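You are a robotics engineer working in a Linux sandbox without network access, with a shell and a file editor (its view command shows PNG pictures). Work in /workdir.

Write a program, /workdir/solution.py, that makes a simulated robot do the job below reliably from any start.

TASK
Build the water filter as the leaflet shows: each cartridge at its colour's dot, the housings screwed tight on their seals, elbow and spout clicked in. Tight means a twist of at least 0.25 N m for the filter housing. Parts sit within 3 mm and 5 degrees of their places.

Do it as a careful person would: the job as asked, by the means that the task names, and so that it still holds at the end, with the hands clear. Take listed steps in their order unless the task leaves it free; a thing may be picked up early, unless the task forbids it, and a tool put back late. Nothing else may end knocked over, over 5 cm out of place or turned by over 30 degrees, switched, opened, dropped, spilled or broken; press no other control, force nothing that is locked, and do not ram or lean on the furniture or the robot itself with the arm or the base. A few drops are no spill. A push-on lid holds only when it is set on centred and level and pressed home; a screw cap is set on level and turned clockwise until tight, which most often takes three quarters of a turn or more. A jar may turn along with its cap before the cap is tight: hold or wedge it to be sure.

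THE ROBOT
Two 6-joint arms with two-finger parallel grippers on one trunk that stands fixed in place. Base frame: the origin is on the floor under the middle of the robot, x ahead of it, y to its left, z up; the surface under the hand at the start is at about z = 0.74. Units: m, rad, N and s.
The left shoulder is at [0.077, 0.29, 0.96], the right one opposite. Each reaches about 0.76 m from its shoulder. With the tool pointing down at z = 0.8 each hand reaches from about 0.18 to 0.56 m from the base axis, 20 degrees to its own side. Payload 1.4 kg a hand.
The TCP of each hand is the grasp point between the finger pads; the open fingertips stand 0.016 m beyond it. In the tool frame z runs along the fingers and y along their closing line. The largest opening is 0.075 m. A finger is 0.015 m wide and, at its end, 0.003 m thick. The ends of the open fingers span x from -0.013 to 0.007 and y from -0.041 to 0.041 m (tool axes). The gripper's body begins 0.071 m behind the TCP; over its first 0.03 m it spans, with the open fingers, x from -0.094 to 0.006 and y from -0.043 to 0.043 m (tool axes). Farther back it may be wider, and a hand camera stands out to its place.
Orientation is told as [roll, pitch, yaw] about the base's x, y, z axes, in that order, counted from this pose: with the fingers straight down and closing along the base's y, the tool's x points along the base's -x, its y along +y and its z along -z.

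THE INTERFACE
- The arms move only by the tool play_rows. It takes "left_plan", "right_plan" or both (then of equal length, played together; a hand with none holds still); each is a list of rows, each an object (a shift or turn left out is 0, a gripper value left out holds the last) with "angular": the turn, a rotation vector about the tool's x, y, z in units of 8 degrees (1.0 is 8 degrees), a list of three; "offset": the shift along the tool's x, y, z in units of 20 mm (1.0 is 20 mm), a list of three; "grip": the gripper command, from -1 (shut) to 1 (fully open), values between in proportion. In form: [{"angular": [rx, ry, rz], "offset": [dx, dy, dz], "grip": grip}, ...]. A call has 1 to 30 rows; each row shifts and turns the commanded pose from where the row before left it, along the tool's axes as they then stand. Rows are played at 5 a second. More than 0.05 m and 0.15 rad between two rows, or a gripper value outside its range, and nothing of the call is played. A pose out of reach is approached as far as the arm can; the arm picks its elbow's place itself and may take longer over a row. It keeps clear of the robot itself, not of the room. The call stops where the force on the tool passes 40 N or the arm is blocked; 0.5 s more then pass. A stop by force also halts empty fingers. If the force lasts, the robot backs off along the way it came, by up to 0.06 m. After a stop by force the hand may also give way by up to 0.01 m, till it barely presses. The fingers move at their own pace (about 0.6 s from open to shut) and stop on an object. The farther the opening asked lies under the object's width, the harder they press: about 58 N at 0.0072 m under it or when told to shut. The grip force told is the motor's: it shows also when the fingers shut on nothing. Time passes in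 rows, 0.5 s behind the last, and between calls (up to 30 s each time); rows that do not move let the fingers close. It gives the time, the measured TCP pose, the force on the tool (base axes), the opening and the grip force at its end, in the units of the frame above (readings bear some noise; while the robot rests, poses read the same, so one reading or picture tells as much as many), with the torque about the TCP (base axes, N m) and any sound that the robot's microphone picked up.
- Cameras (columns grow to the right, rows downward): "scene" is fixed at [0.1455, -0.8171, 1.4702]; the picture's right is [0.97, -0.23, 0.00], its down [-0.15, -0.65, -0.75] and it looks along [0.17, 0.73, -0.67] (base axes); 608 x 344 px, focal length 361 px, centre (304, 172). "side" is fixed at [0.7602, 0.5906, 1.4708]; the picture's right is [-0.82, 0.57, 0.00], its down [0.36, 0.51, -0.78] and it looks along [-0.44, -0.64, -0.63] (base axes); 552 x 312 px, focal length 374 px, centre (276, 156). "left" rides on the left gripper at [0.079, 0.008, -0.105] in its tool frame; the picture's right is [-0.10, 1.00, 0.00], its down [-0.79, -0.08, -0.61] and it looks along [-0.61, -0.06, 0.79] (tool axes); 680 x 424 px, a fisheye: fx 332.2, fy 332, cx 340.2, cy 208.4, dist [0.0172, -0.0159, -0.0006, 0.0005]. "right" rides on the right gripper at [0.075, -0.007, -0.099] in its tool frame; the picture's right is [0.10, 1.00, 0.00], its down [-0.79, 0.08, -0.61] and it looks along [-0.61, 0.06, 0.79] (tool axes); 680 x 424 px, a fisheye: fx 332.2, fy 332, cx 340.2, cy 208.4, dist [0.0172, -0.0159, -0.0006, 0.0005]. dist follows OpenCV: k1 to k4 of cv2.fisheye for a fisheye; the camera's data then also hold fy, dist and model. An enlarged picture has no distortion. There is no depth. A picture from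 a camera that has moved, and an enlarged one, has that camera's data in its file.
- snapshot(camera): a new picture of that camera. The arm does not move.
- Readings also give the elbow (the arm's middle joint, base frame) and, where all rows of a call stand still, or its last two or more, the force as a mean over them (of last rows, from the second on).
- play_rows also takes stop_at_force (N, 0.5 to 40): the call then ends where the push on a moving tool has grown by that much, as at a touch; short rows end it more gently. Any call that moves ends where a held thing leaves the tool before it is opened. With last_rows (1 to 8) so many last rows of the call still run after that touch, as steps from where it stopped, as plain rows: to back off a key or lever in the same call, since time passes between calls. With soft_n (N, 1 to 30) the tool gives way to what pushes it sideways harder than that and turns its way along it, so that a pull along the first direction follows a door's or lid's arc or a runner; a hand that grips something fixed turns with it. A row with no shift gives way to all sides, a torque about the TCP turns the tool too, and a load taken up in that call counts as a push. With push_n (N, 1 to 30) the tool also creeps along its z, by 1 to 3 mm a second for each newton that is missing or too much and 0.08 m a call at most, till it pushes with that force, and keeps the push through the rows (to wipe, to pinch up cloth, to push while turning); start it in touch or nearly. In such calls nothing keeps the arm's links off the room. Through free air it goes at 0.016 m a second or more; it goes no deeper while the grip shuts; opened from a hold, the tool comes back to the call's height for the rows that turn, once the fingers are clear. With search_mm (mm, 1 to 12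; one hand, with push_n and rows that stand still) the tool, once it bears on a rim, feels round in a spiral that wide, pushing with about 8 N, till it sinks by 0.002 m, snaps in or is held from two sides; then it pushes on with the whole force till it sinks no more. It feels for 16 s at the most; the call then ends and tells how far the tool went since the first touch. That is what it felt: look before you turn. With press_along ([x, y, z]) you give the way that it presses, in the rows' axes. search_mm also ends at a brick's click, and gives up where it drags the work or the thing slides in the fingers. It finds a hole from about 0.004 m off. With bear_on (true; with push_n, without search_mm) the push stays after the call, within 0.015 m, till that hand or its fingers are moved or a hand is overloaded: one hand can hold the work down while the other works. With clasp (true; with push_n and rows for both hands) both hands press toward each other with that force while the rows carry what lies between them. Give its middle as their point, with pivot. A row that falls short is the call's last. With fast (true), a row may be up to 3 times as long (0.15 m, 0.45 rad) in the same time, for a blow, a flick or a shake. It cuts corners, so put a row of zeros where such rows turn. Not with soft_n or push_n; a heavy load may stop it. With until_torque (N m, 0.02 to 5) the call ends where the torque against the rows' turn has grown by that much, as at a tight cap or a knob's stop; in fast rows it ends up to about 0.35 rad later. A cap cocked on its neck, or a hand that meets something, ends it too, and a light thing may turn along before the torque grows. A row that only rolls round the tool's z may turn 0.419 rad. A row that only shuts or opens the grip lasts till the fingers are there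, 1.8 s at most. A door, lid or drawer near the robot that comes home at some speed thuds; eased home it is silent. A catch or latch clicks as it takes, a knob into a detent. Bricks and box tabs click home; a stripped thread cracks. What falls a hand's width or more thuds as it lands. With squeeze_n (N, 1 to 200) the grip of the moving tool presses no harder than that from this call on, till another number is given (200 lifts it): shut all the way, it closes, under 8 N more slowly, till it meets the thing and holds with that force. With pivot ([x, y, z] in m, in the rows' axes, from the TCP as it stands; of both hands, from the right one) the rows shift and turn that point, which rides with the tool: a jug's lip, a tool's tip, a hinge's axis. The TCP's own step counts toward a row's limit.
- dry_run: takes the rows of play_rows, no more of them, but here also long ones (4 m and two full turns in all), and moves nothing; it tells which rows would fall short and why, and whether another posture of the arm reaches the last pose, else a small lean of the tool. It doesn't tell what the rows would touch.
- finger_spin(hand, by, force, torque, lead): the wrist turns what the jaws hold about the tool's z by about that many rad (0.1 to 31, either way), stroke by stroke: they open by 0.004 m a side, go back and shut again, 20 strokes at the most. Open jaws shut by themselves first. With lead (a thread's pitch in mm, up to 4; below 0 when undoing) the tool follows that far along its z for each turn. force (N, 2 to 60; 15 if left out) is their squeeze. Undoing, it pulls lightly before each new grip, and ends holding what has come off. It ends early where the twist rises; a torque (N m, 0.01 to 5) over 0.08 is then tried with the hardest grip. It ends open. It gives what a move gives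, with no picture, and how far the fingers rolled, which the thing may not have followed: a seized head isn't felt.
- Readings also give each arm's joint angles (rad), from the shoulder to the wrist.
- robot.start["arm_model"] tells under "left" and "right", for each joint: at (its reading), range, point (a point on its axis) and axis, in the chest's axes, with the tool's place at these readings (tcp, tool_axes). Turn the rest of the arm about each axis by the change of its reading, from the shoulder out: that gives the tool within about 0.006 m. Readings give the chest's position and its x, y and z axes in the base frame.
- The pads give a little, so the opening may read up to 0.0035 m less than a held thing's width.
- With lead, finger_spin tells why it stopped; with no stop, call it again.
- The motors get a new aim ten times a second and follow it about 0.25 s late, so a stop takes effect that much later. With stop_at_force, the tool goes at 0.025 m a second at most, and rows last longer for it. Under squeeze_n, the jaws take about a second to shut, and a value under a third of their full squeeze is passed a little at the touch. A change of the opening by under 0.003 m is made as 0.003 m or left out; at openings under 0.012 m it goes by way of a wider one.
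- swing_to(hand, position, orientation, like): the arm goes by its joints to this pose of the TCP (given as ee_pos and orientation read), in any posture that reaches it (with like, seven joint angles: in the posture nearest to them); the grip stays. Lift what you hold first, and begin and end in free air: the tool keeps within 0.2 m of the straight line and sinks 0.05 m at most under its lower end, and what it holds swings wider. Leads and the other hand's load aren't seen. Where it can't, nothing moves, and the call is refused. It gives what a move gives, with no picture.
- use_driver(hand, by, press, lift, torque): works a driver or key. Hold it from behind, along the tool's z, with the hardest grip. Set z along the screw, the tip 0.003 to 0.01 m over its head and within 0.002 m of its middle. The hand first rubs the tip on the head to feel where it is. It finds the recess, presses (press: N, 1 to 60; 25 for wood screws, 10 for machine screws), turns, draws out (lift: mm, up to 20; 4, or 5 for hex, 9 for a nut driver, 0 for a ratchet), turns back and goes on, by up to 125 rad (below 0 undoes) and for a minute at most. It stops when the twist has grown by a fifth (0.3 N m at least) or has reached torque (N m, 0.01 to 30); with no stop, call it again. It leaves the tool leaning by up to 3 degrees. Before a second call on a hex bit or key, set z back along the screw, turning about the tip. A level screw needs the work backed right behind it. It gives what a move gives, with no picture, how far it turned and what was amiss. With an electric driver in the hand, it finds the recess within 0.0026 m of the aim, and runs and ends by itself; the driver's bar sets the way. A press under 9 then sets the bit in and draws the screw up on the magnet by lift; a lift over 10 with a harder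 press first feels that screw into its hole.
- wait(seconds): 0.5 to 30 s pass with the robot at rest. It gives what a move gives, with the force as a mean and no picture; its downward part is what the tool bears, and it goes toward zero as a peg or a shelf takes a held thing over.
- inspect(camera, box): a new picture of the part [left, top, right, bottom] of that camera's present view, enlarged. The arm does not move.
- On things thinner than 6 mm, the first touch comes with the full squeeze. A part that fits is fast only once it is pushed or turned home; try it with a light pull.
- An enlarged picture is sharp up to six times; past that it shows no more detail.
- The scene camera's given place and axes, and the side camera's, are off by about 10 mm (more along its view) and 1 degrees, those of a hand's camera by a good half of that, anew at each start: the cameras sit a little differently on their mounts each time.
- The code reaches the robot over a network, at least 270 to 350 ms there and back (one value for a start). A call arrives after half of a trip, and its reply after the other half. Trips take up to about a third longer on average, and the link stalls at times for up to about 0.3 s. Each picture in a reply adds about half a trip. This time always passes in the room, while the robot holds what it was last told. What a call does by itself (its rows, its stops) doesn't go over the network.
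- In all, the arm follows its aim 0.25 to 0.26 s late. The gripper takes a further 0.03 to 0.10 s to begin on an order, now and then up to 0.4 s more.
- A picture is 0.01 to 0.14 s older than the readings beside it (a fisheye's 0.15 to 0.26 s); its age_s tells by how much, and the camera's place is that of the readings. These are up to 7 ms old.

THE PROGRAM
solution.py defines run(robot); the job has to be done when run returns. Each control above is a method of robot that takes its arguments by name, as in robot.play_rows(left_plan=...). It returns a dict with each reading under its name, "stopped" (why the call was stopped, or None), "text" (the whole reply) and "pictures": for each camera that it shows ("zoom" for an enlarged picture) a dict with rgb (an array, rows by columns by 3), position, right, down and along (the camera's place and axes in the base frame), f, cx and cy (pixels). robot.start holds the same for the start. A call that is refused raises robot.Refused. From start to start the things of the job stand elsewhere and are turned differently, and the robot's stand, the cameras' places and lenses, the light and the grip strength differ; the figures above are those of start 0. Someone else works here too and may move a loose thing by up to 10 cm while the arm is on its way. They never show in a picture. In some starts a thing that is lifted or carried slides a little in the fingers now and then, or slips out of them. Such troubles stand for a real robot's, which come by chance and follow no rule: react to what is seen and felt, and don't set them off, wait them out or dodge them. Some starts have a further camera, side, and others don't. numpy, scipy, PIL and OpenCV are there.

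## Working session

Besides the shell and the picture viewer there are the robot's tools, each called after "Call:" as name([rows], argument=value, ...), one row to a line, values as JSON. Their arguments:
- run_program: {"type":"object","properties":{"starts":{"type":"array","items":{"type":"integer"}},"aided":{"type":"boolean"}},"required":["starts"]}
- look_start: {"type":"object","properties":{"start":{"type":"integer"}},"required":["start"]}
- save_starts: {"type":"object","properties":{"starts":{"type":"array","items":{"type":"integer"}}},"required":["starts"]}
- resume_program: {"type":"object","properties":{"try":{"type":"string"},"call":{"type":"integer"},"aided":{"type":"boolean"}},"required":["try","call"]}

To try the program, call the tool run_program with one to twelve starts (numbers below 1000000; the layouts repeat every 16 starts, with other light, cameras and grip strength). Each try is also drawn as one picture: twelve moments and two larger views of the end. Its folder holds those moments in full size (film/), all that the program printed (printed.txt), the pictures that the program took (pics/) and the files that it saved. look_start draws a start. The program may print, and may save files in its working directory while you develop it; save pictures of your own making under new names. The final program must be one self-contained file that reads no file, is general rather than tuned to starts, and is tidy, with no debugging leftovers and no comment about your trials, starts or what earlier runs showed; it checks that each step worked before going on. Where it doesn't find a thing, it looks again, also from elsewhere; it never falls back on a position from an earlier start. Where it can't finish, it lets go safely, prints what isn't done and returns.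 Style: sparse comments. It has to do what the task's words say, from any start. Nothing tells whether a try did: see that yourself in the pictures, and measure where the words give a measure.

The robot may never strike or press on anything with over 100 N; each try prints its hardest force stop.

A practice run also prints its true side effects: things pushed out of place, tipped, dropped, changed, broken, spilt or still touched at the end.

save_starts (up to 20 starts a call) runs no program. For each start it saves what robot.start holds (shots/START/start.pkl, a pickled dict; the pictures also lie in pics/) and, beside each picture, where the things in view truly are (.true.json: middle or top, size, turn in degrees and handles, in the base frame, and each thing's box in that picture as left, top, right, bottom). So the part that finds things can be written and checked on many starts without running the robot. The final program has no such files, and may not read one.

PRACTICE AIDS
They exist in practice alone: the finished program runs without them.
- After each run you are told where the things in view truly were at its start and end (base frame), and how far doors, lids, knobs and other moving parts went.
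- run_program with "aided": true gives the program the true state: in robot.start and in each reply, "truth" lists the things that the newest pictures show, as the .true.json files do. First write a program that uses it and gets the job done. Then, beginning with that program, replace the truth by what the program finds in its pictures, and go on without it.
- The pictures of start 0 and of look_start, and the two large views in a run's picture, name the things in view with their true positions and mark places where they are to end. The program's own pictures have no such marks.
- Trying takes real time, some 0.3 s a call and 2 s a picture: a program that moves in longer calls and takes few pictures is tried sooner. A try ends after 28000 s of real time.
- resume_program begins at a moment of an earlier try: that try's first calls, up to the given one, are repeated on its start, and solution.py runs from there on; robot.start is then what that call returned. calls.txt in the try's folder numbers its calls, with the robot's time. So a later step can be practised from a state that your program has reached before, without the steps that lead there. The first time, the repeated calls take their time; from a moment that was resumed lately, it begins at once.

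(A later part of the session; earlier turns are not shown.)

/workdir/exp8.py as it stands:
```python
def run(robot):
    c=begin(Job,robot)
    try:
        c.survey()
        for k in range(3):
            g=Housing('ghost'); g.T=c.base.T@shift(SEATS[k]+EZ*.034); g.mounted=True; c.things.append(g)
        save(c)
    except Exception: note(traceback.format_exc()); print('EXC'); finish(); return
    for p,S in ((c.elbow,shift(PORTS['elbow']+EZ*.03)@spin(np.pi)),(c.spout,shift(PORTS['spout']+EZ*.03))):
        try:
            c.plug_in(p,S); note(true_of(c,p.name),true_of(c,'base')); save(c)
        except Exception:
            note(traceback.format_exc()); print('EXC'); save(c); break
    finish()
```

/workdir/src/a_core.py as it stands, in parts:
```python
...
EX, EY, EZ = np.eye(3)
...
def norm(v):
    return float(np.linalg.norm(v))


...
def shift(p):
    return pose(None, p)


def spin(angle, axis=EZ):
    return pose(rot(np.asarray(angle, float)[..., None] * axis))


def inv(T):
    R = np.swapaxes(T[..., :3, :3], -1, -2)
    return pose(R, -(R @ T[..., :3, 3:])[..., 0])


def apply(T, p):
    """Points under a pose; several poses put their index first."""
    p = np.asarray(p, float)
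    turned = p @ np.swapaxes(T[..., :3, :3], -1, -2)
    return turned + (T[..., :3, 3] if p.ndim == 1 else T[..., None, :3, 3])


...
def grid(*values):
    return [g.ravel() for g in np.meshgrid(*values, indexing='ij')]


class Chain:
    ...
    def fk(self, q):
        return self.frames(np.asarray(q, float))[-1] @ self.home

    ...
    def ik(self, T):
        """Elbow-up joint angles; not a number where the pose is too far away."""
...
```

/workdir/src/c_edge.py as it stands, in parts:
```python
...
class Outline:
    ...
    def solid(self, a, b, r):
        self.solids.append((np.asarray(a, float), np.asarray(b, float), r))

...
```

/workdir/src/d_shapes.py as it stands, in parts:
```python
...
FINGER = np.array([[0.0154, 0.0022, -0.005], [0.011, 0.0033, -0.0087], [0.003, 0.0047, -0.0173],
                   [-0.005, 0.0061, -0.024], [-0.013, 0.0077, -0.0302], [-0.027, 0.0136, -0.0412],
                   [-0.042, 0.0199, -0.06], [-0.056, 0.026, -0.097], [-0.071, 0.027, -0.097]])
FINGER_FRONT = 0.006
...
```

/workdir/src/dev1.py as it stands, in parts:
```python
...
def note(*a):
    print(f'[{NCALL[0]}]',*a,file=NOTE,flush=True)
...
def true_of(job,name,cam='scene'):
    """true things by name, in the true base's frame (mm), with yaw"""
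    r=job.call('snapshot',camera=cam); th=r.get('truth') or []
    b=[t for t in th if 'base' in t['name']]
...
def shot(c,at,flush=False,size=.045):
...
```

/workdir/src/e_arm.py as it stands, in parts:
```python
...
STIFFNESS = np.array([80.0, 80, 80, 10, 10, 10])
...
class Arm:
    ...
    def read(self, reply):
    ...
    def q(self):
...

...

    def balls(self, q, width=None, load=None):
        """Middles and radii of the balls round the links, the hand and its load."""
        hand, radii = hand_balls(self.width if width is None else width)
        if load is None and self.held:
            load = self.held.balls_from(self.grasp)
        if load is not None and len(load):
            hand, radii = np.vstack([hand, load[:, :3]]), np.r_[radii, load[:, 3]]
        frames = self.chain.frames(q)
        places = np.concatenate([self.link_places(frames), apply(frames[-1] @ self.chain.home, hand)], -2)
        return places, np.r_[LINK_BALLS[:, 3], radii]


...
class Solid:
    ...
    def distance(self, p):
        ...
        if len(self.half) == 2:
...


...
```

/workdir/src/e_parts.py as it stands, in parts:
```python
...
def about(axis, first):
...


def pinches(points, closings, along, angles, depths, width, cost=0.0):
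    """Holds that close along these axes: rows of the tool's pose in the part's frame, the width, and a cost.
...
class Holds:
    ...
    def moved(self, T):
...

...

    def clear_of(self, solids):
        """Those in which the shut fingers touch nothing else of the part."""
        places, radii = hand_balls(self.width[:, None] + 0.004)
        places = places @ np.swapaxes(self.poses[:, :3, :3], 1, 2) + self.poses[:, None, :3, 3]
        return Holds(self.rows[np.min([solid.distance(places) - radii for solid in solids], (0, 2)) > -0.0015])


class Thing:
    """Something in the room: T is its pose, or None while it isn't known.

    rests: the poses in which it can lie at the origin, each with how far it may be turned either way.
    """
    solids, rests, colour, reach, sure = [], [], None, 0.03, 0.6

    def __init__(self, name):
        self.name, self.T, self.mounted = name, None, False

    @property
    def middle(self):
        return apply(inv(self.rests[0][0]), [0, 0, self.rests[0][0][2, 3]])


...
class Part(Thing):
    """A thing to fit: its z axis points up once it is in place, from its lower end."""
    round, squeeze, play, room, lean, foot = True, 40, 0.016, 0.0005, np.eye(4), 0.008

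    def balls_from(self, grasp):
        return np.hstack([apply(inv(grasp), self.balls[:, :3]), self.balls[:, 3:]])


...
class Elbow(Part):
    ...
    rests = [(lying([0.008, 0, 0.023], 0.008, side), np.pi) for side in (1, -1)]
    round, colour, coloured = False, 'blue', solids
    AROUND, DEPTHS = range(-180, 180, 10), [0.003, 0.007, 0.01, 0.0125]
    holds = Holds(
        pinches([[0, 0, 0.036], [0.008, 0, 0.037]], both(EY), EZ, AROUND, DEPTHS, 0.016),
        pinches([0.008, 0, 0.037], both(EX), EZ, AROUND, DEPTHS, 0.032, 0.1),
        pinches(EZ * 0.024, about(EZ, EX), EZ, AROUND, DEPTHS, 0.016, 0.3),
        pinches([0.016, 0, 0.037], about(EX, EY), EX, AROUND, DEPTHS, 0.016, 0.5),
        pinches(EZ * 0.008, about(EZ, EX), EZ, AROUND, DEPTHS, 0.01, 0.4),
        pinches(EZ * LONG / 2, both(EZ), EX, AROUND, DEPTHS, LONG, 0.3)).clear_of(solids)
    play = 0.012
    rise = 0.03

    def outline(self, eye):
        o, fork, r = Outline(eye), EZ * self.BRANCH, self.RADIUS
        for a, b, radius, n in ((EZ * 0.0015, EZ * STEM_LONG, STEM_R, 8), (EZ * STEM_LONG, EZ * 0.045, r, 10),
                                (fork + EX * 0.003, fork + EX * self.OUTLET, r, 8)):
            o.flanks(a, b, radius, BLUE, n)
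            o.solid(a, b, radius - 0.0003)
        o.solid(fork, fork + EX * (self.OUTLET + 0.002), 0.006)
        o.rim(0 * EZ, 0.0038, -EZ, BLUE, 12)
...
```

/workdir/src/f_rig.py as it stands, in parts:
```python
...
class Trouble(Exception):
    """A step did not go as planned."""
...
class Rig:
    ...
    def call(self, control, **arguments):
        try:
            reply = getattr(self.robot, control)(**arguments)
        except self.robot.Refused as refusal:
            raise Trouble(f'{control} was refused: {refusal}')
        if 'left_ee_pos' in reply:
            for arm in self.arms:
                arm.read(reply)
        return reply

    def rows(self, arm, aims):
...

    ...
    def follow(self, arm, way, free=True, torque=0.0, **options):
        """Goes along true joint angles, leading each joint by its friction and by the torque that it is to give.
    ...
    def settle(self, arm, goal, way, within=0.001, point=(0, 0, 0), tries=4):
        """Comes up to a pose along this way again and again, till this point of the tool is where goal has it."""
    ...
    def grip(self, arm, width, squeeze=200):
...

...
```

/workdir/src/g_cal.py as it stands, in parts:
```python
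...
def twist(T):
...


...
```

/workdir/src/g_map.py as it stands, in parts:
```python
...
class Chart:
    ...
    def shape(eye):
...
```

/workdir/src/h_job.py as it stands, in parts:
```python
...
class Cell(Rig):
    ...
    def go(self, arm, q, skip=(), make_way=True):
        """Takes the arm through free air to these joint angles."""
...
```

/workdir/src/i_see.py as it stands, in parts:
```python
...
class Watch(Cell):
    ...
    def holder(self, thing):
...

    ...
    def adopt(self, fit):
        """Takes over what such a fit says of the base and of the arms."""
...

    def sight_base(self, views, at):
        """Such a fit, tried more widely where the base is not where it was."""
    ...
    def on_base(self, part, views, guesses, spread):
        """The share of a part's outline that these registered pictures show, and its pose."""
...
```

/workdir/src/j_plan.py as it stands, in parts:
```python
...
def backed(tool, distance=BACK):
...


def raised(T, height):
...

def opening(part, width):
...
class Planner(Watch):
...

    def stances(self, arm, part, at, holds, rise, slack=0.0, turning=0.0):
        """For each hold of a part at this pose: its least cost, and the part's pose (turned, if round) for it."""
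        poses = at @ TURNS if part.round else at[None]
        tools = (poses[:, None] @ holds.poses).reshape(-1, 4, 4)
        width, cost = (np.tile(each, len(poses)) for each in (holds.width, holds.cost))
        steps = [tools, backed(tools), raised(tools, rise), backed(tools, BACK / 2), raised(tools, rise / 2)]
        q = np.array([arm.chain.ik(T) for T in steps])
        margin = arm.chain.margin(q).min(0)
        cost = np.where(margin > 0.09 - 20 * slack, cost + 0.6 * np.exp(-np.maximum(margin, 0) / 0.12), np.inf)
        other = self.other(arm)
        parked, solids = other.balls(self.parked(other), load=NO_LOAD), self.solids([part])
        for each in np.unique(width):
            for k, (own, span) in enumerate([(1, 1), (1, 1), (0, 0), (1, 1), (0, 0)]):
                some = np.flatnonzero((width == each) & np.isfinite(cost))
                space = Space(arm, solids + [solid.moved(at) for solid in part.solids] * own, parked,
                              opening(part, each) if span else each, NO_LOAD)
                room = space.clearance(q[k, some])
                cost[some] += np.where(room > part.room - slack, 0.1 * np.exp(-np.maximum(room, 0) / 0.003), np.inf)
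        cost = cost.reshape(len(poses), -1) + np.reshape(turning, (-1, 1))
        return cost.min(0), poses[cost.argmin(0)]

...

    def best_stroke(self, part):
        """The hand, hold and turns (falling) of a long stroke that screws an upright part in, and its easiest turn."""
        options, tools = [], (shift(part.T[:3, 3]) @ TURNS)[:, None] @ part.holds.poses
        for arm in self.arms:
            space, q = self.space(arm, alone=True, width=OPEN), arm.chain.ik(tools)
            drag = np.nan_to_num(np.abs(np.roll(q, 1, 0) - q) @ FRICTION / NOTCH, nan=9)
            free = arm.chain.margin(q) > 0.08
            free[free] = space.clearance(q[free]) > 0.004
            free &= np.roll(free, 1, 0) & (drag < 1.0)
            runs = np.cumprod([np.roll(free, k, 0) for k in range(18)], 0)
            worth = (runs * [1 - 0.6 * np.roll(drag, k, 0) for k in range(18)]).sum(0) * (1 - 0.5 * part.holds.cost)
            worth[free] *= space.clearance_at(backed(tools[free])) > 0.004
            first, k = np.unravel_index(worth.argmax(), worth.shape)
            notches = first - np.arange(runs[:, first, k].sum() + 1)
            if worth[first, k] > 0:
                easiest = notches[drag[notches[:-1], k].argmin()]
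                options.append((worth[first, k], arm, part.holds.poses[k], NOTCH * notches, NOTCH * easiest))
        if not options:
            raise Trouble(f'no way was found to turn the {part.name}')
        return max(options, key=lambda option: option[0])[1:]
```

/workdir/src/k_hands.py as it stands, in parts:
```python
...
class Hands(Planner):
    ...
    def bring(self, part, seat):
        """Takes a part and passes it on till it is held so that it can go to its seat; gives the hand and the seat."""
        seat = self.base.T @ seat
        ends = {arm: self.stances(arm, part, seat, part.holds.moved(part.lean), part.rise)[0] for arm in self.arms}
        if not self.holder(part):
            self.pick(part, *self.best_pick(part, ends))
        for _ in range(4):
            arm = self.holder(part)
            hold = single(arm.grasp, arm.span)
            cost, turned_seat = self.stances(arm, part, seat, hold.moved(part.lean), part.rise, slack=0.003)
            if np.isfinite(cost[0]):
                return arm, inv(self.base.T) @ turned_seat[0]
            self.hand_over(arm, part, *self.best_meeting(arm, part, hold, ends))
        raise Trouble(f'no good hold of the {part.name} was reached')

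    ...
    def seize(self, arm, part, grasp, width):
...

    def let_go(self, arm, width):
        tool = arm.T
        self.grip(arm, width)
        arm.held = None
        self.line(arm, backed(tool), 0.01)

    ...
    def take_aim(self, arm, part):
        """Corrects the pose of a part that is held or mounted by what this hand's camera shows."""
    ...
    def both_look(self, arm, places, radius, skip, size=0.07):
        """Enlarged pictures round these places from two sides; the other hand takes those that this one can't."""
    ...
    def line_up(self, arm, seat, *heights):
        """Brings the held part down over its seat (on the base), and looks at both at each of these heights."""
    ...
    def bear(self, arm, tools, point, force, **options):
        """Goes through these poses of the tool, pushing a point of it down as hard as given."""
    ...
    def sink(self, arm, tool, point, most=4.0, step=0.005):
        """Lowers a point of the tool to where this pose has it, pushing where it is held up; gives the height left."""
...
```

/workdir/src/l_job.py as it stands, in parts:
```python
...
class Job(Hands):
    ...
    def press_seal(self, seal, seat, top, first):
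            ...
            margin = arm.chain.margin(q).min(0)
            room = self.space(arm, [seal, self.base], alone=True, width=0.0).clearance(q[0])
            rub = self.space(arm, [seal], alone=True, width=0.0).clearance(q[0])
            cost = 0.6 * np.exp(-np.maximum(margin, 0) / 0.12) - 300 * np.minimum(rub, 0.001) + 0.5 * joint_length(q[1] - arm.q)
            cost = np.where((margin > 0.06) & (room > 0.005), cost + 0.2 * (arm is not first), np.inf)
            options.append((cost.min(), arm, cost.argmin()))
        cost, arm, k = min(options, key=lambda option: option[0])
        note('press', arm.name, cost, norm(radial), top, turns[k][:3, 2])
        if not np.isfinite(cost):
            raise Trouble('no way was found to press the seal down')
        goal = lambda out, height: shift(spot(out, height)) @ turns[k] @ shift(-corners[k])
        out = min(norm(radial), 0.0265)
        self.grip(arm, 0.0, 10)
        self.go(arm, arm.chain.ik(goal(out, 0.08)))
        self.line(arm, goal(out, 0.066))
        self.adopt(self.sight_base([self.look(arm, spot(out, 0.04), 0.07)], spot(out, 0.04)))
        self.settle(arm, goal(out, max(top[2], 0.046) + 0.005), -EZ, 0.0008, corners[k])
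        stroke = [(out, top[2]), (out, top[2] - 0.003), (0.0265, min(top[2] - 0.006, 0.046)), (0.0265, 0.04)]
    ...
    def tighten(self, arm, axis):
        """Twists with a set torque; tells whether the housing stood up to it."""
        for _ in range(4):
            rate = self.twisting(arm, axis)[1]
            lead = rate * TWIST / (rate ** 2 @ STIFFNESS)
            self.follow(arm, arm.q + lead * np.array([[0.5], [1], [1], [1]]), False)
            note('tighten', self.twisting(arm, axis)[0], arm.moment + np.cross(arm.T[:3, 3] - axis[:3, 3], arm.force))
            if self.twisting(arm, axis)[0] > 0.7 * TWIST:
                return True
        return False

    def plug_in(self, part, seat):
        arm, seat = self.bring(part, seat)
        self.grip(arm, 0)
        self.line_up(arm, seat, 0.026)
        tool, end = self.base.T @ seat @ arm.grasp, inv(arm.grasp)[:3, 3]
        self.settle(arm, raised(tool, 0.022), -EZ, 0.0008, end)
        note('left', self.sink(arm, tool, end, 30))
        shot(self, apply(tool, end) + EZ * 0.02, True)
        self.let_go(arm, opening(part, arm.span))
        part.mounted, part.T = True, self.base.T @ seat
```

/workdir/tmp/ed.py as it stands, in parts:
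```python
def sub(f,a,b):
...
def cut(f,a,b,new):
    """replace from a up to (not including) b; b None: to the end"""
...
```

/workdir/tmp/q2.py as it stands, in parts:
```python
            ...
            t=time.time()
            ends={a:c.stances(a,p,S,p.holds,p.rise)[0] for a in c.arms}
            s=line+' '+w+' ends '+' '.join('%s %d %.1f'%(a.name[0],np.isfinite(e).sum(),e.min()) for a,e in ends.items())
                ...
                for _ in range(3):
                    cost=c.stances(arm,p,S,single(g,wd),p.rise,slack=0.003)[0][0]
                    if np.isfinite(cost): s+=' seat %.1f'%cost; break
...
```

```bash
cd /workdir; cat > tmp/e1.py <<'EOF'
exec(open('/workdir/tmp/ed.py').read())
cut('e_parts.py','    def clear_of(self','class Thing','''    def clear_of(self, solids):
        """Those in which the shut fingers touch nothing else of the part."""
        z, t, side = grid(np.linspace(0.0165, -0.03, 20), np.linspace(0, 1, 8), [0.5, -0.5])
        far = np.interp(-z, -FINGER[:, 0], FINGER[:, 2]) - 0.0015
        pads = np.stack([far + t * (FINGER_FRONT + 0.0015 - far), 0 * z, z], 1) + (side * (self.width[:, None] + 0.002))[..., None] * EY
        pads = pads @ np.swapaxes(self.poses[:, :3, :3], 1, 2) + self.poses[:, None, :3, 3]
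        return Holds(self.rows[np.min([solid.distance(pads) for solid in solids], (0, 2)) > 0])


''')
sub('e_parts.py','pinches(EZ * 0.008, about(EZ, EX)','pinches(EZ * 0.007, about(EZ, EX)')
sub('e_parts.py','round, squeeze, play, room, lean, foot = True, 40, 0.016, 0.0005, np.eye(4), 0.008','round, squeeze, play, room, lean, foot, push = True, 40, 0.016, 0.0005, np.eye(4), 0.008, 0')
sub('e_parts.py','    play = 0.012\n    rise = 0.03\n','    play, rise, push = 0.012, 0.03, 20\n')
sub('e_parts.py',""".clear_of(solids)
    rise = 0.03
""",""".clear_of(solids)
    rise, push = 0.03, 20
""")
sub('e_arm.py','''    def balls(self, q, width=None''','''    def strength(self, q, at):
        """The hardest downward push at a point that the soft joints give before the robot takes the arm for blocked."""
        points, axes = self.chain.axes(q)
        lead = axes * (np.cross(axes, at - points)[..., 2] / STIFFNESS)[..., None]
        trail = np.cross(lead, self.chain.fk(q)[..., None, :3, 3] - points).sum(-2)
        return 1 / np.maximum(np.linalg.norm(trail, axis=-1) / 0.1, np.linalg.norm(lead.sum(-2), axis=-1) / 0.3)

    def balls(self, q, width=None''')
sub('j_plan.py','slack=0.0, turning=0.0):','slack=0.0, push=0.0):')
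sub('j_plan.py',"""        cost = cost.reshape(len(poses), -1) + np.reshape(turning, (-1, 1))
""","""        some = np.isfinite(cost)
        cost[some] += (push / arm.strength(q[0, some], at[:3, 3])) ** 3
        cost = cost.reshape(len(poses), -1)
""")
sub('k_hands.py','part.holds.moved(part.lean), part.rise)[0]','part.holds.moved(part.lean), part.rise, push=part.push)[0]')
sub('k_hands.py','''part.rise, slack=0.003)
            if np.isfinite(cost[0]):''','''part.rise, 0.003, part.push)
            if cost[0] < min(end.min() for end in ends.values()) + 1.5 + passes:''')
sub('k_hands.py','''        for _ in range(4):
            arm = self.holder(part)''','''        for passes in range(4):
            arm = self.holder(part)''')
sub('k_hands.py','''    def let_go(self, arm, width):
        tool = arm.T
''','''    def ease(self, arm):
        """Ends a push."""
        if np.any(arm.torque):
            arm.sense = np.zeros(6)
            self.follow(arm, arm.q, False)

    def let_go(self, arm, width):
        self.ease(arm)
        tool = arm.T
''')
sub('f_rig.py',"""        if 'left_ee_pos' in reply:
""","""        self.heard += str(reply.get('heard', ''))
        if 'left_ee_pos' in reply:
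""")
cut('l_job.py','    def plug_in(',None,'''    def plug_in(self, part, seat):
        arm, seat = self.bring(part, seat)
        self.grip(arm, 0)
        self.line_up(arm, seat, 0.026)
        tool, end = self.base.T @ seat @ arm.grasp, inv(arm.grasp)[:3, 3]
        self.settle(arm, raised(tool, 0.022), -EZ, 0.0008, end)
        note('left', self.sink(arm, tool, end, 2.5))
        self.snap(arm, self.base.T @ seat)
        shot(self, apply(tool, end) + EZ * 0.02, True)
        self.let_go(arm, opening(part, arm.span))
        part.mounted, part.T = True, self.base.T @ seat

    def snap(self, arm, seat):
        """Pushes a held stem down its hole ever harder, and then rocks it, till it is heard to snap in."""
        stem, self.heard = apply(inv(arm.grasp), EZ * 0.01), ''
        most = min(arm.strength(arm.q, seat[:3, 3]), 30)
        note('strength', most)
        for force in [*np.arange(5, most, 1.5), most, most, most]:
            place = shift(apply(arm.T, stem) - seat[:3, 3] - 0.011 * EZ) @ seat
            rocks = [spin(0.035 * side, axis) for side in (1, -1) for axis in (EX, EY)] * int(force == most)
            self.bear(arm, place @ np.array([np.eye(4), *rocks, np.eye(4)]) @ arm.grasp, stem, force)
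            note('snap', round(force, 1), twist(inv(seat) @ arm.T @ inv(arm.grasp)) * 1e3, arm.force)
            if 'snap' in self.heard:
                return True
        return False
''')
EOF
python tmp/e1.py; sed -i 's/ends={a:c.stances(a,p,S,p.holds,p.rise)\[0\]/ends={a:c.stances(a,p,S,p.holds,p.rise,push=p.push)[0]/; s/cost=c.stances(arm,p,S,single(g,wd),p.rise,slack=0.003)/cost=c.stances(arm,p,S,single(g,wd),p.rise,0.003,p.push)/; s/if np.isfinite(cost): s+=. seat %.1f.%cost; break/if cost<min(e.min() for e in ends.values())+1.5+_: s+=" seat %.1f F %d"%(cost,arm.strength(arm.chain.ik(S@g),S[:3,3])); break/' tmp/q2.py
(python tmp/q2.py 0 8 ed > tmp/o1.txt &  python tmp/q2.py 8 16 ed > tmp/o2.txt; wait); cat tmp/o1.txt tmp/o2.txt | sed 's/ a\[[^]]*\] c\[[^]]*\]//g'
```

```text
2826 2380
16 B 0.55 0.07  -94 e ends l 39 2.0 r 0 inf pick r[w46 p[-9 9 23]] > [w16 p[25 9 37]] seat 1.0 F 22 3 s
16 B 0.55 0.07  -94 d ends l 19 7.8 r 30 2.1 pick r[w12 p[0 -10 69]] > [w12 p[2 -1 41]] > [w12 p[3 0 132]] seat 1.5 F 17 11 s
17 B 0.46 0.02  129 e ends l 0 inf r 17 2.6 pick r[w32 p[8 10 36]] > [w10 p[3 1 8]] > [w16 p[18 -5 45]] seat 1.8 F 16 8 s
17 B 0.46 0.02  129 d ends l 86 0.5 r 15 2.1 pick r[w12 p[0 -11 46]] > [w12 p[1 0 104]] seat 0.1 F 49 3 s
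18 B 0.49 -0.02  -90 e ends l 214 0.7 r 4 6.0 pick r[w32 p[8 10 30]] > [w16 p[10 0 39]] seat 0.7 F 22 3 s
18 B 0.49 -0.02  -90 d ends l 20 6.6 r 29 0.9 pick r[w12 p[0 -10 69]] > [w12 p[-2 1 41]] > [w12 p[1 0 104]] seat 0.6 F 29 11 s
19 B 0.47 0.01   59 e ends l 17 2.6 r 66 1.0 pick r[w46 p[-4 9 23]] > [w16 p[18 -5 45]] seat 1.8 F 16 3 s
19 B 0.47 0.01   59 d ends l 29 1.9 r 8 7.5 pick r[w12 p[0 -10 44]] > [w12 p[-5 3 109]] seat 1.3 F 18 6 s
20 B 0.48 0.05  -88 e ends l 207 0.5 r 2 9.3 pick r[w32 p[8 9 33]] > [w16 p[10 0 39]] seat 0.5 F 26 2 s
20 B 0.48 0.05  -88 d ends l 16 5.2 r 23 1.2 pick r[w12 p[0 -10 40]] > [w12 p[-4 0 70]] > [w12 p[2 0 133]] seat 0.6 F 25 12 s
21 B 0.57 -0.04 -105 e ends l 40 3.1 r 0 inf pick r[w10 p[0 9 -2]] > [w16 p[25 9 37]] seat 2.1 F 16 2 s
21 B 0.57 -0.04 -105 d ends l 18 12.1 r 30 1.4 pick r[w12 p[0 -10 40]] > [w12 p[-9 -5 133]] > [w12 p[0 9 106]] > [w12 p[0 -10 49]] 11 s
22 B 0.51 0.07  -82 e ends l 211 0.6 r 2 11.7 pick r[w32 p[8 11 32]] > [w16 p[10 0 39]] seat 0.6 F 24 2 s
22 B 0.51 0.07  -82 d ends l 19 5.5 r 22 2.9 pick r[w12 p[0 -10 40]] > [w12 p[-4 2 70]] > [w12 p[6 0 139]] seat 2.1 F 16 10 s
23 B 0.42 -0.04  -88 e ends l 205 0.7 r 8 3.0 pick r[w32 p[8 11 32]] > [w16 p[10 0 39]] seat 0.6 F 23 3 s
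23 B 0.42 -0.04  -88 d ends l 19 4.8 r 35 0.6 pick r[w12 p[0 -11 71]] > [w12 p[2 -1 41]] > [w12 p[1 0 104]] seat 0.3 F 35 10 s
2826 2380
24 B 0.53 0.05  -73 e ends l 202 0.8 r 5 10.2 pick r[w32 p[8 9 33]] > [w16 p[10 0 39]] seat 0.8 F 22 2 s
24 B 0.53 0.05  -73 d ends l 17 5.9 r 26 3.7 pick r[w12 p[0 -10 40]] > [w12 p[-2 3 68]] > [w12 p[-9 -5 133]] seat 2.9 F 14 12 s
25 B 0.45 0.17   75 e ends l 48 0.4 r 107 1.4 pick r[w46 p[-4 9 23]] > [w16 p[8 0 40]] seat 0.5 F 28 1 s
25 B 0.45 0.17   75 d ends l 45 0.7 r 2 28.0 pick r[w12 p[0 -10 44]] > [w12 p[-2 0 103]] seat 0.4 F 30 5 s
26 B 0.59 0.03  103 e ends l 0 inf r 39 2.9 pick r[w10 p[0 9 3]] > [w16 p[-3 0 38]] > [w16 p[25 -9 37]] seat 2.0 F 16 6 s
26 B 0.59 0.03  103 d ends l 29 1.5 r 16 11.3 pick r[w12 p[0 -10 40]] > [w12 p[3 0 133]] seat 1.0 F 21 2 s
27 B 0.55 0.10   92 e ends l 8 4.4 r 176 1.7 pick r[w46 p[2 10 23]] > [w32 p[8 -9 41]] > [w10 p[-2 1 9]] > [w16 p[14 -1 39]] 7 s
27 B 0.55 0.10   92 d ends l 17 1.4 r 5 22.4 pick r[w12 p[0 -10 44]] > [w12 p[-5 3 109]] seat 0.8 F 22 4 s
28 B 0.56 -0.09  121 e ends l 0 inf r 13 3.7 pick r[w32 p[8 9 28]] > [w10 p[2 -3 7]] > [w16 p[15 -3 43]] seat 3.1 F 13 7 s
28 B 0.56 -0.09  121 d ends l 66 1.1 r 27 2.0 pick r[w12 p[0 -10 42]] > [w12 p[2 0 133]] seat 0.8 F 22 2 s
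29 B 0.48 -0.01 -107 e ends l 110 0.8 r 2 6.2 pick r[w32 p[8 9 33]] > [w16 p[10 0 39]] seat 0.8 F 23 2 s
29 B 0.48 -0.01 -107 d ends l 28 3.5 r 25 0.6 pick r[w12 p[0 -10 69]] > [w12 p[-2 0 41]] > [w12 p[1 0 104]] seat 0.3 F 36 10 s
30 B 0.47 -0.02  117 e ends l 0 inf r 41 0.7 pick r[w32 p[8 10 36]] > [w10 p[3 2 7]] > [w16 p[-1 0 39]] seat 0.7 F 25 7 s
30 B 0.47 -0.02  117 d ends l 73 0.5 r 25 1.9 pick r[w12 p[0 -10 44]] > [w12 p[1 0 104]] seat 0.2 F 41 3 s
31 B 0.39 -0.09  -85 e ends l 87 0.9 r 14 0.9 pick r[w32 p[8 9 33]] > [w16 p[10 0 39]] seat 0.9 F 21 3 s
31 B 0.39 -0.09  -85 d ends l 6 5.6 r 49 0.6 pick r[w12 p[0 -10 67]] > [w12 p[-9 5 131]] > [w12 p[3 -2 47]] seat 2.2 F 15 10 s
```

```bash
cd /workdir; cat > tmp/e1.py <<'EOF'
exec(open('/workdir/tmp/ed.py').read())
sub('j_plan.py',"cost[some] += (push / arm.strength(q[0, some], at[:3, 3])) ** 3","cost[some] += push / arm.strength(q[0, some], at[:3, 3])")
sub('k_hands.py','''part.rise, 0.003, part.push)
            if cost[0] < min(end.min() for end in ends.values()) + 1.5 + passes:''','''part.rise, slack=0.003)
            if np.isfinite(cost[0]):''')
sub('k_hands.py','for passes in range(4):','for _ in range(4):')
sub('e_parts.py','0.012, 0.03, 20','0.012, 0.03, 10')
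sub('e_parts.py','rise, push = 0.03, 20','rise, push = 0.03, 10')
sub('j_plan.py','''        if not np.isfinite(cost):
            raise Trouble(f'no way was found to take the {part.name}')''','''        if not np.isfinite(cost):
            raise Trouble(f'no way was found to take the {part.name}')''')
sub('j_plan.py','''    def best_stroke(self''','''    def best_push(self, part):
        """The hand, grasp and width with which a part that stands in its port can be pushed hardest."""
        costs = [self.stances(arm, part, part.T, part.holds, 0.0, 0.001, 80)[0] for arm in self.arms]
        side, k = np.unravel_index(np.argmin(costs), np.shape(costs))
        if not np.isfinite(costs[side][k]):
            raise Trouble(f'no way was found to push the {part.name}')
        return self.arms[side], part.holds.poses[k], part.holds.width[k]

    def best_stroke(self''')
cut('l_job.py','    def plug_in(','    def snap(','''    def plug_in(self, part, seat):
        arm, seat = self.bring(part, seat)
        self.grip(arm, 0)
        self.line_up(arm, seat, 0.026)
        tool, end = self.base.T @ seat @ arm.grasp, inv(arm.grasp)[:3, 3]
        self.settle(arm, raised(tool, 0.022), -EZ, 0.0008, end)
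        note('left', self.sink(arm, tool, end, 2.5))
        for _ in range(3):
            done = self.snap(arm, self.base.T @ seat)
            self.let_go(arm, opening(part, arm.span))
            part.mounted, part.T = True, self.base.T @ seat
            note(true_of(self, part.name), true_of(self, 'base'))
            self.check_plug(arm, part, seat)
            if done:
                return
            arm, grasp, width = self.best_push(part)
            self.grip(arm, opening(part, width))
            self.go(arm, arm.chain.ik(backed(part.T @ grasp)))
            self.take_aim(arm, part)
            self.seize(arm, part, grasp, width)
            self.grip(arm, 0)
        raise Trouble(f'the {part.name} did not snap in')

    def check_plug(self, arm, part, seat):
        at = apply(self.base.T @ seat, part.middle * 0.7)
        views = self.both_look(arm, [apply(self.base.T @ seat, EZ * 0.018), apply(part.T, part.middle)], 0.012, [part], part.reach + 0.035)
        self.adopt(self.sight_base(views, at))
        share, part.T = self.on_base(part, views, [self.base.T @ seat], [0.0003, 0.0003, 0.002, 0.02, 0.02, 0.1])

''')
EOF
python tmp/e1.py; sh mk.sh src/dev1.py exp8.py
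```

```text
(no output)
```

Call:
run_program(starts=[20,27,21,28], aided=true)

```text
start 20: the program ran to its end; ended at 249 s after 115 calls; force stops 0; side effects: none; picture: runs/045_start20/film.png
truly, at the start (base frame, m): water filter base middle [0.491, 0.054, 0.77], turned -89.0 degrees; red seal middle [0.36, 0.074, 0.751], turned -90.0 degrees; white filter cartridge middle [0.456, -0.34, 0.789], turned 118.0 degrees; red seal middle [0.36, -0.016, 0.751], turned -90.0 degrees; black filter cartridge middle [0.372, -0.185, 0.789], turned -150.0 degrees; red seal middle [0.36, -0.106, 0.751], turned -90.0 degrees; green filter cartridge middle [0.357, -0.326, 0.789], turned 12.0 degrees; filter housing middle [0.356, 0.335, 0.769], turned 27.0 degrees; filter housing middle [0.505, 0.492, 0.769], turned 94.0 degrees; filter housing middle [0.508, 0.314, 0.769], turned 20.0 degrees; swan-neck spout middle [0.558, -0.195, 0.747], turned -94.0 degrees; blue inlet elbow middle [0.569, -0.308, 0.748], turned -119.0 degrees; wooden rest middle [0.36, -0.016, 0.744], turned -90.0 degrees; leaflet middle [0.718, 0.142, 0.873], turned -91.0 degrees
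truly, at the end (base frame, m): water filter base middle [0.491, 0.054, 0.77], turned -89.0 degrees; red seal middle [0.36, 0.074, 0.751], turned -90.0 degrees; white filter cartridge middle [0.456, -0.34, 0.789], turned 118.0 degrees; red seal middle [0.36, -0.016, 0.751], turned -90.0 degrees; black filter cartridge middle [0.372, -0.185, 0.789], turned -150.0 degrees; red seal middle [0.36, -0.106, 0.751], turned -90.0 degrees; green filter cartridge middle [0.357, -0.326, 0.789], turned 12.0 degrees; filter housing middle [0.356, 0.335, 0.769], turned 27.0 degrees; filter housing middle [0.505, 0.492, 0.769], turned 94.0 degrees; filter housing middle [0.508, 0.314, 0.769], turned 20.0 degrees; swan-neck spout middle [0.554, -0.18, 0.747], turned -90.0 degrees; blue inlet elbow middle [0.496, 0.215, 0.794], turned -88.0 degrees; leaflet middle [0.718, 0.142, 0.873], turned -91.0 degrees; wooden rest middle [0.36, -0.016, 0.744], turned -90.0 degrees
EXC

start 27: the program ran to its end; ended at 273 s after 120 calls; force stops 1, the hardest at 40 N; side effects: none; picture: runs/045_start27/film.png
truly, at the start (base frame, m): water filter base middle [0.557, 0.096, 0.77], turned 91.0 degrees; red seal middle [0.265, 0.168, 0.751], turned -63.0 degrees; white filter cartridge middle [0.322, -0.278, 0.789], turned -138.0 degrees; red seal middle [0.306, 0.088, 0.751], turned -63.0 degrees; black filter cartridge middle [0.32, -0.138, 0.789], turned -153.0 degrees; red seal middle [0.347, 0.008, 0.751], turned -63.0 degrees; green filter cartridge middle [0.416, -0.382, 0.789], turned 91.0 degrees; filter housing middle [0.258, 0.289, 0.769], turned -139.0 degrees; filter housing middle [0.44, 0.453, 0.769], turned -37.0 degrees; filter housing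 middle [0.437, 0.306, 0.769], turned -93.0 degrees; swan-neck spout middle [0.504, -0.178, 0.747], turned -96.0 degrees; blue inlet elbow middle [0.392, -0.291, 0.748], turned -68.0 degrees; wooden rest middle [0.306, 0.088, 0.744], turned -63.0 degrees
truly, at the end (base frame, m): water filter base middle [0.557, 0.096, 0.77], turned 91.0 degrees; red seal middle [0.265, 0.168, 0.751], turned -63.0 degrees; white filter cartridge middle [0.322, -0.278, 0.789], turned -138.0 degrees; red seal middle [0.306, 0.088, 0.751], turned -63.0 degrees; black filter cartridge middle [0.32, -0.138, 0.789], turned -153.0 degrees; red seal middle [0.347, 0.008, 0.751], turned -63.0 degrees; green filter cartridge middle [0.416, -0.382, 0.789], turned 91.0 degrees; filter housing middle [0.258, 0.289, 0.769], turned -139.0 degrees; filter housing middle [0.44, 0.453, 0.769], turned -37.0 degrees; filter housing middle [0.437, 0.306, 0.769], turned -93.0 degrees; swan-neck spout middle [0.504, -0.178, 0.747], turned -96.0 degrees; blue inlet elbow middle [0.538, -0.032, 0.786], turned 39.0 degrees; leaflet middle [0.748, 0.107, 0.873], turned -88.0 degrees; wooden rest middle [0.306, 0.088, 0.744], turned -63.0 degrees
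EXC

start 21: the program ran to its end; ended at 489 s after 205 calls; force stops 0; side effects: none; picture: runs/045_start21/film.png
truly, at the start (base frame, m): water filter base middle [0.578, -0.045, 0.77], turned -105.0 degrees; red seal middle [0.326, 0.014, 0.751], turned -94.0 degrees; white filter cartridge middle [0.344, -0.442, 0.789], turned 53.0 degrees; red seal middle [0.319, -0.075, 0.751], turned -94.0 degrees; black filter cartridge middle [0.347, -0.262, 0.789], turned 109.0 degrees; red seal middle [0.312, -0.165, 0.751], turned -94.0 degrees; green filter cartridge middle [0.424, -0.388, 0.789], turned 95.0 degrees; filter housing middle [0.298, 0.197, 0.769], turned -3.0 degrees; filter housing middle [0.515, 0.329, 0.769], turned -39.0 degrees; filter housing middle [0.444, 0.188, 0.769], turned -140.0 degrees; swan-neck spout middle [0.505, -0.299, 0.747], turned -91.0 degrees; blue inlet elbow middle [0.506, -0.441, 0.748], turned -59.0 degrees; wooden rest middle [0.319, -0.075, 0.744], turned -94.0 degrees
truly, at the end (base frame, m): water filter base middle [0.578, -0.045, 0.77], turned -105.0 degrees; red seal middle [0.326, 0.014, 0.751], turned -94.0 degrees; white filter cartridge middle [0.344, -0.442, 0.789], turned 53.0 degrees; red seal middle [0.319, -0.075, 0.751], turned -94.0 degrees; black filter cartridge middle [0.347, -0.262, 0.789], turned 109.0 degrees; red seal middle [0.312, -0.165, 0.751], turned -94.0 degrees; green filter cartridge middle [0.424, -0.388, 0.789], turned 95.0 degrees; filter housing middle [0.298, 0.197, 0.769], turned -3.0 degrees; filter housing middle [0.515, 0.329, 0.769], turned -39.0 degrees; filter housing middle [0.444, 0.188, 0.769], turned -140.0 degrees; swan-neck spout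 middle [0.534, -0.234, 0.866], turned -105.0 degrees; blue inlet elbow middle [0.628, 0.107, 0.794], turned -106.0 degrees; wooden rest middle [0.319, -0.075, 0.744], turned -94.0 degrees; leaflet middle [0.799, -0.025, 0.873], turned -91.0 degrees
EXC

start 28: the program ran to its end; ended at 296 s after 135 calls; force stops 0; side effects: filter spout is still touched; picture: runs/045_start28/film.png
truly, at the start (base frame, m): water filter base middle [0.557, -0.085, 0.77], turned 122.0 degrees; red seal middle [0.323, 0.006, 0.751], turned -92.0 degrees; white filter cartridge middle [0.362, -0.434, 0.789], turned 83.0 degrees; red seal middle [0.32, -0.084, 0.751], turned -92.0 degrees; black filter cartridge middle [0.407, -0.348, 0.789], turned -158.0 degrees; red seal middle [0.317, -0.174, 0.751], turned -92.0 degrees; green filter cartridge middle [0.442, -0.523, 0.789], turned 98.0 degrees; filter housing middle [0.328, 0.12, 0.769], turned -38.0 degrees; filter housing middle [0.553, 0.259, 0.769], turned -19.0 degrees; filter housing middle [0.483, 0.152, 0.769], turned 8.0 degrees; swan-neck spout middle [0.593, -0.335, 0.747], turned -91.0 degrees; blue inlet elbow middle [0.667, -0.424, 0.748], turned -78.0 degrees; wooden rest middle [0.32, -0.084, 0.744], turned -92.0 degrees
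truly, at the end (base frame, m): water filter base middle [0.557, -0.085, 0.77], turned 122.0 degrees; red seal middle [0.323, 0.006, 0.751], turned -92.0 degrees; white filter cartridge middle [0.362, -0.434, 0.789], turned 83.0 degrees; red seal middle [0.32, -0.084, 0.751], turned -92.0 degrees; black filter cartridge middle [0.407, -0.348, 0.789], turned -158.0 degrees; red seal middle [0.317, -0.174, 0.751], turned -92.0 degrees; green filter cartridge middle [0.442, -0.523, 0.789], turned 98.0 degrees; filter housing middle [0.328, 0.12, 0.769], turned -38.0 degrees; filter housing middle [0.553, 0.259, 0.769], turned -19.0 degrees; filter housing middle [0.483, 0.152, 0.769], turned 8.0 degrees; swan-neck spout middle [0.469, -0.023, 1.136], turned -19.0 degrees; blue inlet elbow middle [0.636, -0.224, 0.794], turned 123.0 degrees; wooden rest middle [0.32, -0.084, 0.744], turned -92.0 degrees; leaflet middle [0.828, -0.151, 0.873], turned -87.0 degrees
EXC
```

```bash
cd /workdir; for s in 20 27 21 28; do echo == $s; grep -v '] base\|] sink\|^  \|~~' runs/045_start$s/note.txt | python -c "
import sys,re
for l in sys.stdin: print(re.sub(r' +',' ',re.sub(r'(-?\d+\.\d)\d+',r'\1',l) if 'gauge' not in l and 'aim' not in l else re.sub(r'(-?\d+\.\d\d)\d+',r'\1',l)).rstrip()[:150])"; done
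```

```text
== 20
[43] CHECKPOINT
[46] pick elbow right 0.8 [-0.8 -0.2 0. ]
[52] seize [-0.4 0.0 0.2 2.4 -6.4 4.8] 0.0 0.0
[54] gauge 0.83 46 [ 0.62 -0.21 -0.22 -1.57 -7.21 -0.16 ] []
[56] gauge 0.7 46 [ 0.00 0.07 0.12 -1.72 -4.00 0.47] []
[59] aim 0.67 36 [ -0.98 0.16 -1.51 -10.89 3.33 -0.60]
[67] seize [-1.0 0.0 -0.4 -0.5 -2.2 -1.2] 0.0 0.0
[70] gauge 0.81 43 [ 0.53 0.11 0.26 2.27 0.06 -0.90] []
[76] gauge 0.78 248 [-1.02 0.53 -0.24 -2.53 7.95 4.31] [ 0.15 -0.65 -1.96 -0.35 0.00 -0.35 1.45 0.90 -1.24]
[86] left 0.0
[86] strength 25.7
[87] snap 5.0 [0.4 0.5 0.6 3.8 2.9 3.1] [-2.4 0.1 8.4]
[88] snap 6.5 [0.4 0.3 0.3 0.5 2.2 2.9] [1.7 0.2 9.6]
[89] snap 8.0 [ 0.5 0.0 0.0 -1.1 2.6 3.5] [ 3.7 -0.2 12.3]
[90] snap 9.5 [0.5 0.0 0.1 7.3 1.8 1.5 ] [-2.8 -0.9 9.9]
[91] snap 11.0 [ 0.6 0.3 -0.4 2.4 1.4 0.9] [ 4.9 -0.3 12.1]
[92] snap 12.5 [ 0.5 0.6 -0.9 -1.2 2.2 0.2] [ 1.8 0.5 12.7]
[93] SOUND heard: snap ['stopped', 'text', 'time_s', 'chest position', 'chest axes', 'heard', 'truth', 'pictures']
[93] snap 14.0 [ 0.3 0.1 -1.4 -3.4 2.8 0.0] [ 2.6 -0.4 17.2]
[98] [('blue inlet elb', [-160.9, 7.8, 54.0], -88.0, [0.0, 0.0, 0.0])] [('water filter b', [0.0, 0.0, 30.0], -89.0, [0.3, 0.1, 0.0])]
[101] on base elbow [0.6] 105 [ -151.9 8.0 30.8 -5.8 -2.6 -3137.8]
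[103] [('blue inlet elb', [-160.9, 7.8, 54.0], -88.0, [0.0, 0.0, 0.0])] [('water filter b', [0.0, 0.0, 30.0], -89.0, [0.3, 0.1, 0.0])]
[103] CHECKPOINT
[107] pick spout right 0.5 [ 1.4 -0.5 0. ]
[112] seize [ 0.4 -0.1 0.3 0.3 0.8 0.4] 0.0 0.0
[114] gauge 0.7 58 [ 0.86 -0.03 0.39 -0.20 -2.06 0.35] []
[115] STOPPED stopped in row 4 (right hand): the held thing left the tool; the commanded pose is now the measured one
[115] SOUND heard: thud ['stopped', 'text', 'time_s', 'chest position', 'chest axes', 'heard', 'truth', 'pictures']
[115] Traceback (most recent call last):
<run_path>.Stopped: the right arm was stopped: stopped in row 4 (right hand): the held thing left the tool; the commanded pose is now the measured one

[115] CHECKPOINT
== 27
[52] CHECKPOINT
[55] pick elbow right 0.9 [0.7 0.1 0. ]
[61] seize [-0.8 -0.0 -0.2 -1.7 2.6 0.1 ] 0.0 0.0
[63] gauge 0.02 7 [ 0.00 0.00 0.00 -0.32 0.04 -0.05] []
[65] gauge 0.0 7 [ 0.00 0.00 0.00 -0.21 0.03 -0.03] []
[68] aim 0.18 55 [ 2.19 1.70 3.33 0.27 0.63 -0.30]
[73] seize [-0.4 0.1 0.1 -0.9 1.2 -0.2] 0.0 0.0
[76] gauge 0.13 55 [-0.63 0.05 -0.44 -2.25 -2.58 0.57] []
[83] gauge 0.67 268 [ -0.55 -0.48 0.15 36.14 -7.32 -10.97] [-0.63 0.58 -0.84 -0.11 -0.70 -2.33 1.83 -0.75 -1.44]
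[93] left 0.0
[93] strength 11.2
[94] snap 5.0 [ 2.9 -0.9 0.8 5.2 -1.3 -3.5] [-3.7 3.3 4.8]
[95] snap 6.5 [ 3.1 -1.2 0.1 0.2 0.9 -2.6] [-2.7 2.4 8.7]
[96] snap 8.0 [ 3.3 -1.4 -0.1 -1.6 1.1 -1.9 ] [-3.3 2.3 9.4]
[97] snap 9.5 [ 3.3 -1.9 -1.2 4.5 2.1 1.1] [-3.8 3.9 13.1]
[98] snap 11.0 [ 3.4 -1.7 -1.1 3.2 2.9 0.6] [-1.2 0.9 13.1]
[99] snap 11.2 [ 3.7 -2.6 -1.7 -3.3 -0.5 0.0] [-5. 4.7 12.7]
[100] snap 11.2 [ 3.4 -2.1 -1.5 4.5 -2.3 3.5] [-4.6 3.9 12.5]
[101] snap 11.2 [ 4.0 -2.4 -1.1 -0.9 -3.0 -0.2] [-1. 1.7 12.8]
[106] [('blue inlet elb', [-160.8, 11.8, 65.0], 98.0, [0.0, 0.0, 0.0])] [('water filter b', [0.0, 0.0, 30.0], 91.0, [0.3, 0.1, 0.0])]
[109] on base elbow [0.1] 86 [ -152.0 7.9 29.1 7.4 14.0 -3023.6]
[114] aim 0.07 76 [ 0.88 -0.60 -1.79 -1.43 1.13 -1.33]
[120] STOPPED stopped in row 4 (right hand): the force on the tool passed its limit at 40 N (the readings are from after the stop); the commanded pose
[120] Traceback (most recent call last):
<run_path>.Stopped: the right arm was stopped: stopped in row 4 (right hand): the force on the tool passed its limit at 40 N (the readings are from af

[120] CHECKPOINT
== 21
[84] CHECKPOINT
[88] pick elbow right 0.9 [ 0.8 -0.2 0. ]
[95] seize [-2.6 1.8 -0.6 -9.9 -6.4 2.4 ] 0.0 0.0
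[97] gauge 0.8 50 [-0.95 0.00 -1.12 -2.91 -7.85 2.83] []
[99] gauge 0.88 48 [ 0.02 -0.07 0.04 -2.76 -10.46 3.12] []
[103] aim 0.74 19 [ 0.13 -1.64 1.29 0.78 0.42 3.85]
[109] seize [-2.0 -1.1 -0.1 1.4 -1.7 2.9] 0.0 0.0
[112] gauge 0.79 36 [-0.05 -0.13 -1.20 -1.39 5.12 -2.41] []
[120] gauge 0.87 213 [-0.56 -0.34 -0.89 2.57 -4.66 -4.06] [-0.67 -0.55 -0.24 -0.05 -0.23 0.36 0.32 0.61 -0.25 ]
[129] left 0.0
[129] strength 12.8
[130] snap 5.0 [ 1.2 -0.6 -0.0 2.0 -7.3 2.8] [-5.7 0.5 5.9]
[131] snap 6.5 [ 1.1 -0.8 -0.4 2.6 -6.5 1.9] [-8.7 0.7 7.7]
[132] snap 8.0 [ 1.3 -1.4 -0.4 0.6 -5.8 2.1] [1.4 0.3 8.9]
[133] snap 9.5 [ 1.4 -1.1 -0.7 2.1 -4.9 1.0] [-2.9 0.3 10.4]
[134] snap 11.0 [ 1.7 -1.8 -2.0 -4.6 0.7 0.1] [ 3.7 0.1 13.1]
[135] snap 12.5 [ 1.2 -1.0 -2.0 5.0 4.4 -0.7] [-7.3 -0.3 13.4]
[136] SOUND heard: snap ['stopped', 'text', 'time_s', 'chest position', 'chest axes', 'heard', 'truth', 'pictures']
[136] snap 12.8 [ 2.0 -1.3 -3.1 -3.9 -15.7 -2.7] [-9.8 -0.7 13.2]
[141] [('blue inlet elb', [-159.8, 9.0, 54.0], -106.0, [0.0, 0.0, 0.0])] [('water filter b', [-0.0, 0.0, 30.0], -105.0, [0.3, 0.1, 0.0])]
[144] on base elbow [0.7] 97 [-152.0 7.9 30.4 2.1 9.9 3130.6]
[146] [('blue inlet elb', [-159.8, 9.0, 54.0], -106.0, [0.0, 0.0, 0.0])] [('water filter b', [-0.0, 0.0, 30.0], -105.0, [0.3, 0.1, 0.0])]
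[146] CHECKPOINT
[149] pick spout right 0.7 [0.0 0.5 0. ]
[154] seize [-0.1 0.7 -0.1 -2.5 3.2 -2.2] 0.0 0.0
[156] gauge 0.91 60 [-1.55 0.06 -0.78 -0.36 -8.14 1.81] []
[158] gauge 0.88 60 [ 0.00 -0.07 0.04 -5.81 -4.55 -2.43] []
[161] aim 0.86 96 [ 1.08 2.10 -2.46 -22.08 12.09 -14.23 ]
[167] seize [-0.9 -0.2 0.4 -2.0 -0.4 0.4] 0.0 0.0
[170] gauge 0.73 67 [ 0.81 0.23 0.30 3.43 32.99 1.70] []
[180] gauge 0.82 350 [ 1.60 0.02 -1.21 -1.07 -27.69 -7.34 ] [ 1.68 1.05 -0.98 -0.51 0.22 -1.43 0.00 -0.41 -0.00]
[188] left 0.0
[188] strength 8.4
[189] snap 5.0 [ 2.1 0.6 2.2 -2.8 -1.7 -3.0] [-7.5 6.3 5.7]
[190] snap 6.5 [ 2.0 0.7 1.4 -0.9 0.0 -2.7] [ 5.1 -1.8 7. ]
[191] snap 8.0 [ 2.7 0.7 1.4 0.9 -1.4 -4.9] [ 5.2 -3. 7.7]
[192] snap 8.4 [ 4.2 0.3 1.6 0.8 -8.5 -12.0] [-6. 7.5 8.5]
[193] snap 8.4 [ 5.2 1.3 3.0 -0.8 -7.5 -12.0] [ 2.4 2. 10.2]
[194] snap 8.4 [ 6.2 1.5 2.2 -3.6 -9.4 -14.1] [-9. 8.9 7.5]
[199] [('swan-neck spou', [193.9, 6.4, 126.0], -105.0, [0.0, 0.0, 0.1])] [('water filter b', [-0.0, 0.0, 30.0], -105.0, [0.3, 0.1, 0.0])]
[203] on base spout [0.7] 197 [151.8 7.9 31.3 -5.7 4.0 2.7 ]
[205] Traceback (most recent call last):
<run_path>.Trouble: no free way for the right arm

[205] CHECKPOINT
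== 28
[52] CHECKPOINT
[55] pick elbow right 0.8 [-0.7 0.4 0. ]
[60] seize [-0.7 0.6 -0.4 -0.9 -0.0 3.6] 0.0 0.0
[62] gauge 0.91 47 [ -0.18 -0.08 -1.34 1.45 -15.01 10.95] []
[64] gauge 0.7 47 [-0.00 -0.07 0.03 -1.04 -0.42 4.18] []
[67] aim 0.82 55 [-0.34 1.20 0.36 0.48 2.91 0.84 ]
[71] seize [-0.9 -0.1 -0.6 -0.3 -0.2 -5.8] 0.0 0.0
[74] gauge 0.78 46 [ 0.27 0.14 -0.42 -2.48 6.93 1.74 ] []
[76] gauge 0.83 47 [-0.04 -0.06 0.06 6.68 1.17 0.44] []
[80] aim 0.8 56 [-0.97 -0.52 2.11 0.11 3.37 0.10]
[83] seize [-0.6 0.0 -0.2 1.1 -0.6 1.9 ] 0.0 0.0
[86] gauge 0.82 51 [ 1.16 -0.02 0.17 -2.12 12.02 16.23] []
[93] gauge 0.83 195 [-0.26 0.59 -0.96 -2.94 -8.57 -7.60] [-0.22 1.14 -2.47 -0.37 0.65 -0.68 -0.62 -1.11 -0.07]
[105] left 0.0
[105] strength 12.6
[106] snap 5.0 [ 2.0 -0.4 1.5 -0.7 -1.7 -1.3] [0.3 0.3 8.3]
[107] snap 6.5 [ 2.3 -0.2 0.9 -2.4 -2.3 2.4] [-1.9 -0.4 8.4]
[108] snap 8.0 [ 3.1 -0.1 1.0 -1.6 -1.8 0.4] [0.8 0.6 9.7]
[109] snap 9.5 [ 3.2 -0.2 0.8 -1.1 -1.8 0.1] [-3.4 -0.2 11.7]
[110] snap 11.0 [ 3.0 -0.0 0.7 -0.7 -2.1 2.0] [-0.7 0.1 12. ]
[111] SOUND heard: snap ['stopped', 'text', 'time_s', 'chest position', 'chest axes', 'heard', 'truth', 'pictures']
[111] snap 12.5 [ 4.6 -0.9 -0.6 -3.4 -2.3 -1.7] [ 0.5 -0.3 13. ]
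[116] [('blue inlet elb', [-159.7, 6.7, 54.0], 123.0, [0.0, 0.0, 0.0])] [('water filter b', [0.0, 0.0, 30.0], 122.0, [0.3, 0.1, 0.0])]
[120] on base elbow [0.8] 103 [ -151.9 8.0 30.4 3.1 1.7 -3115.0]
[122] [('blue inlet elb', [-159.7, 6.7, 54.0], 123.0, [0.0, 0.0, 0.0])] [('water filter b', [0.0, 0.0, 30.0], 122.0, [0.3, 0.1, 0.0])]
[122] CHECKPOINT
[125] pick spout right 0.5 [ 0.7 -0.9 0. ]
[130] seize [-0.2 0.2 0.7 -0.2 -3.8 -2.7] 0.0 0.0
[132] gauge 0.8 82 [ 2.22 0.10 0.65 4.04 -7.89 3.06 ] []
[134] gauge 0.71 84 [ 0.14 -0.01 -0.13 2.73 0.28 1.57] []
[135] Traceback (most recent call last):
<run_path>.Trouble: no free way for the left arm

[135] CHECKPOINT
```

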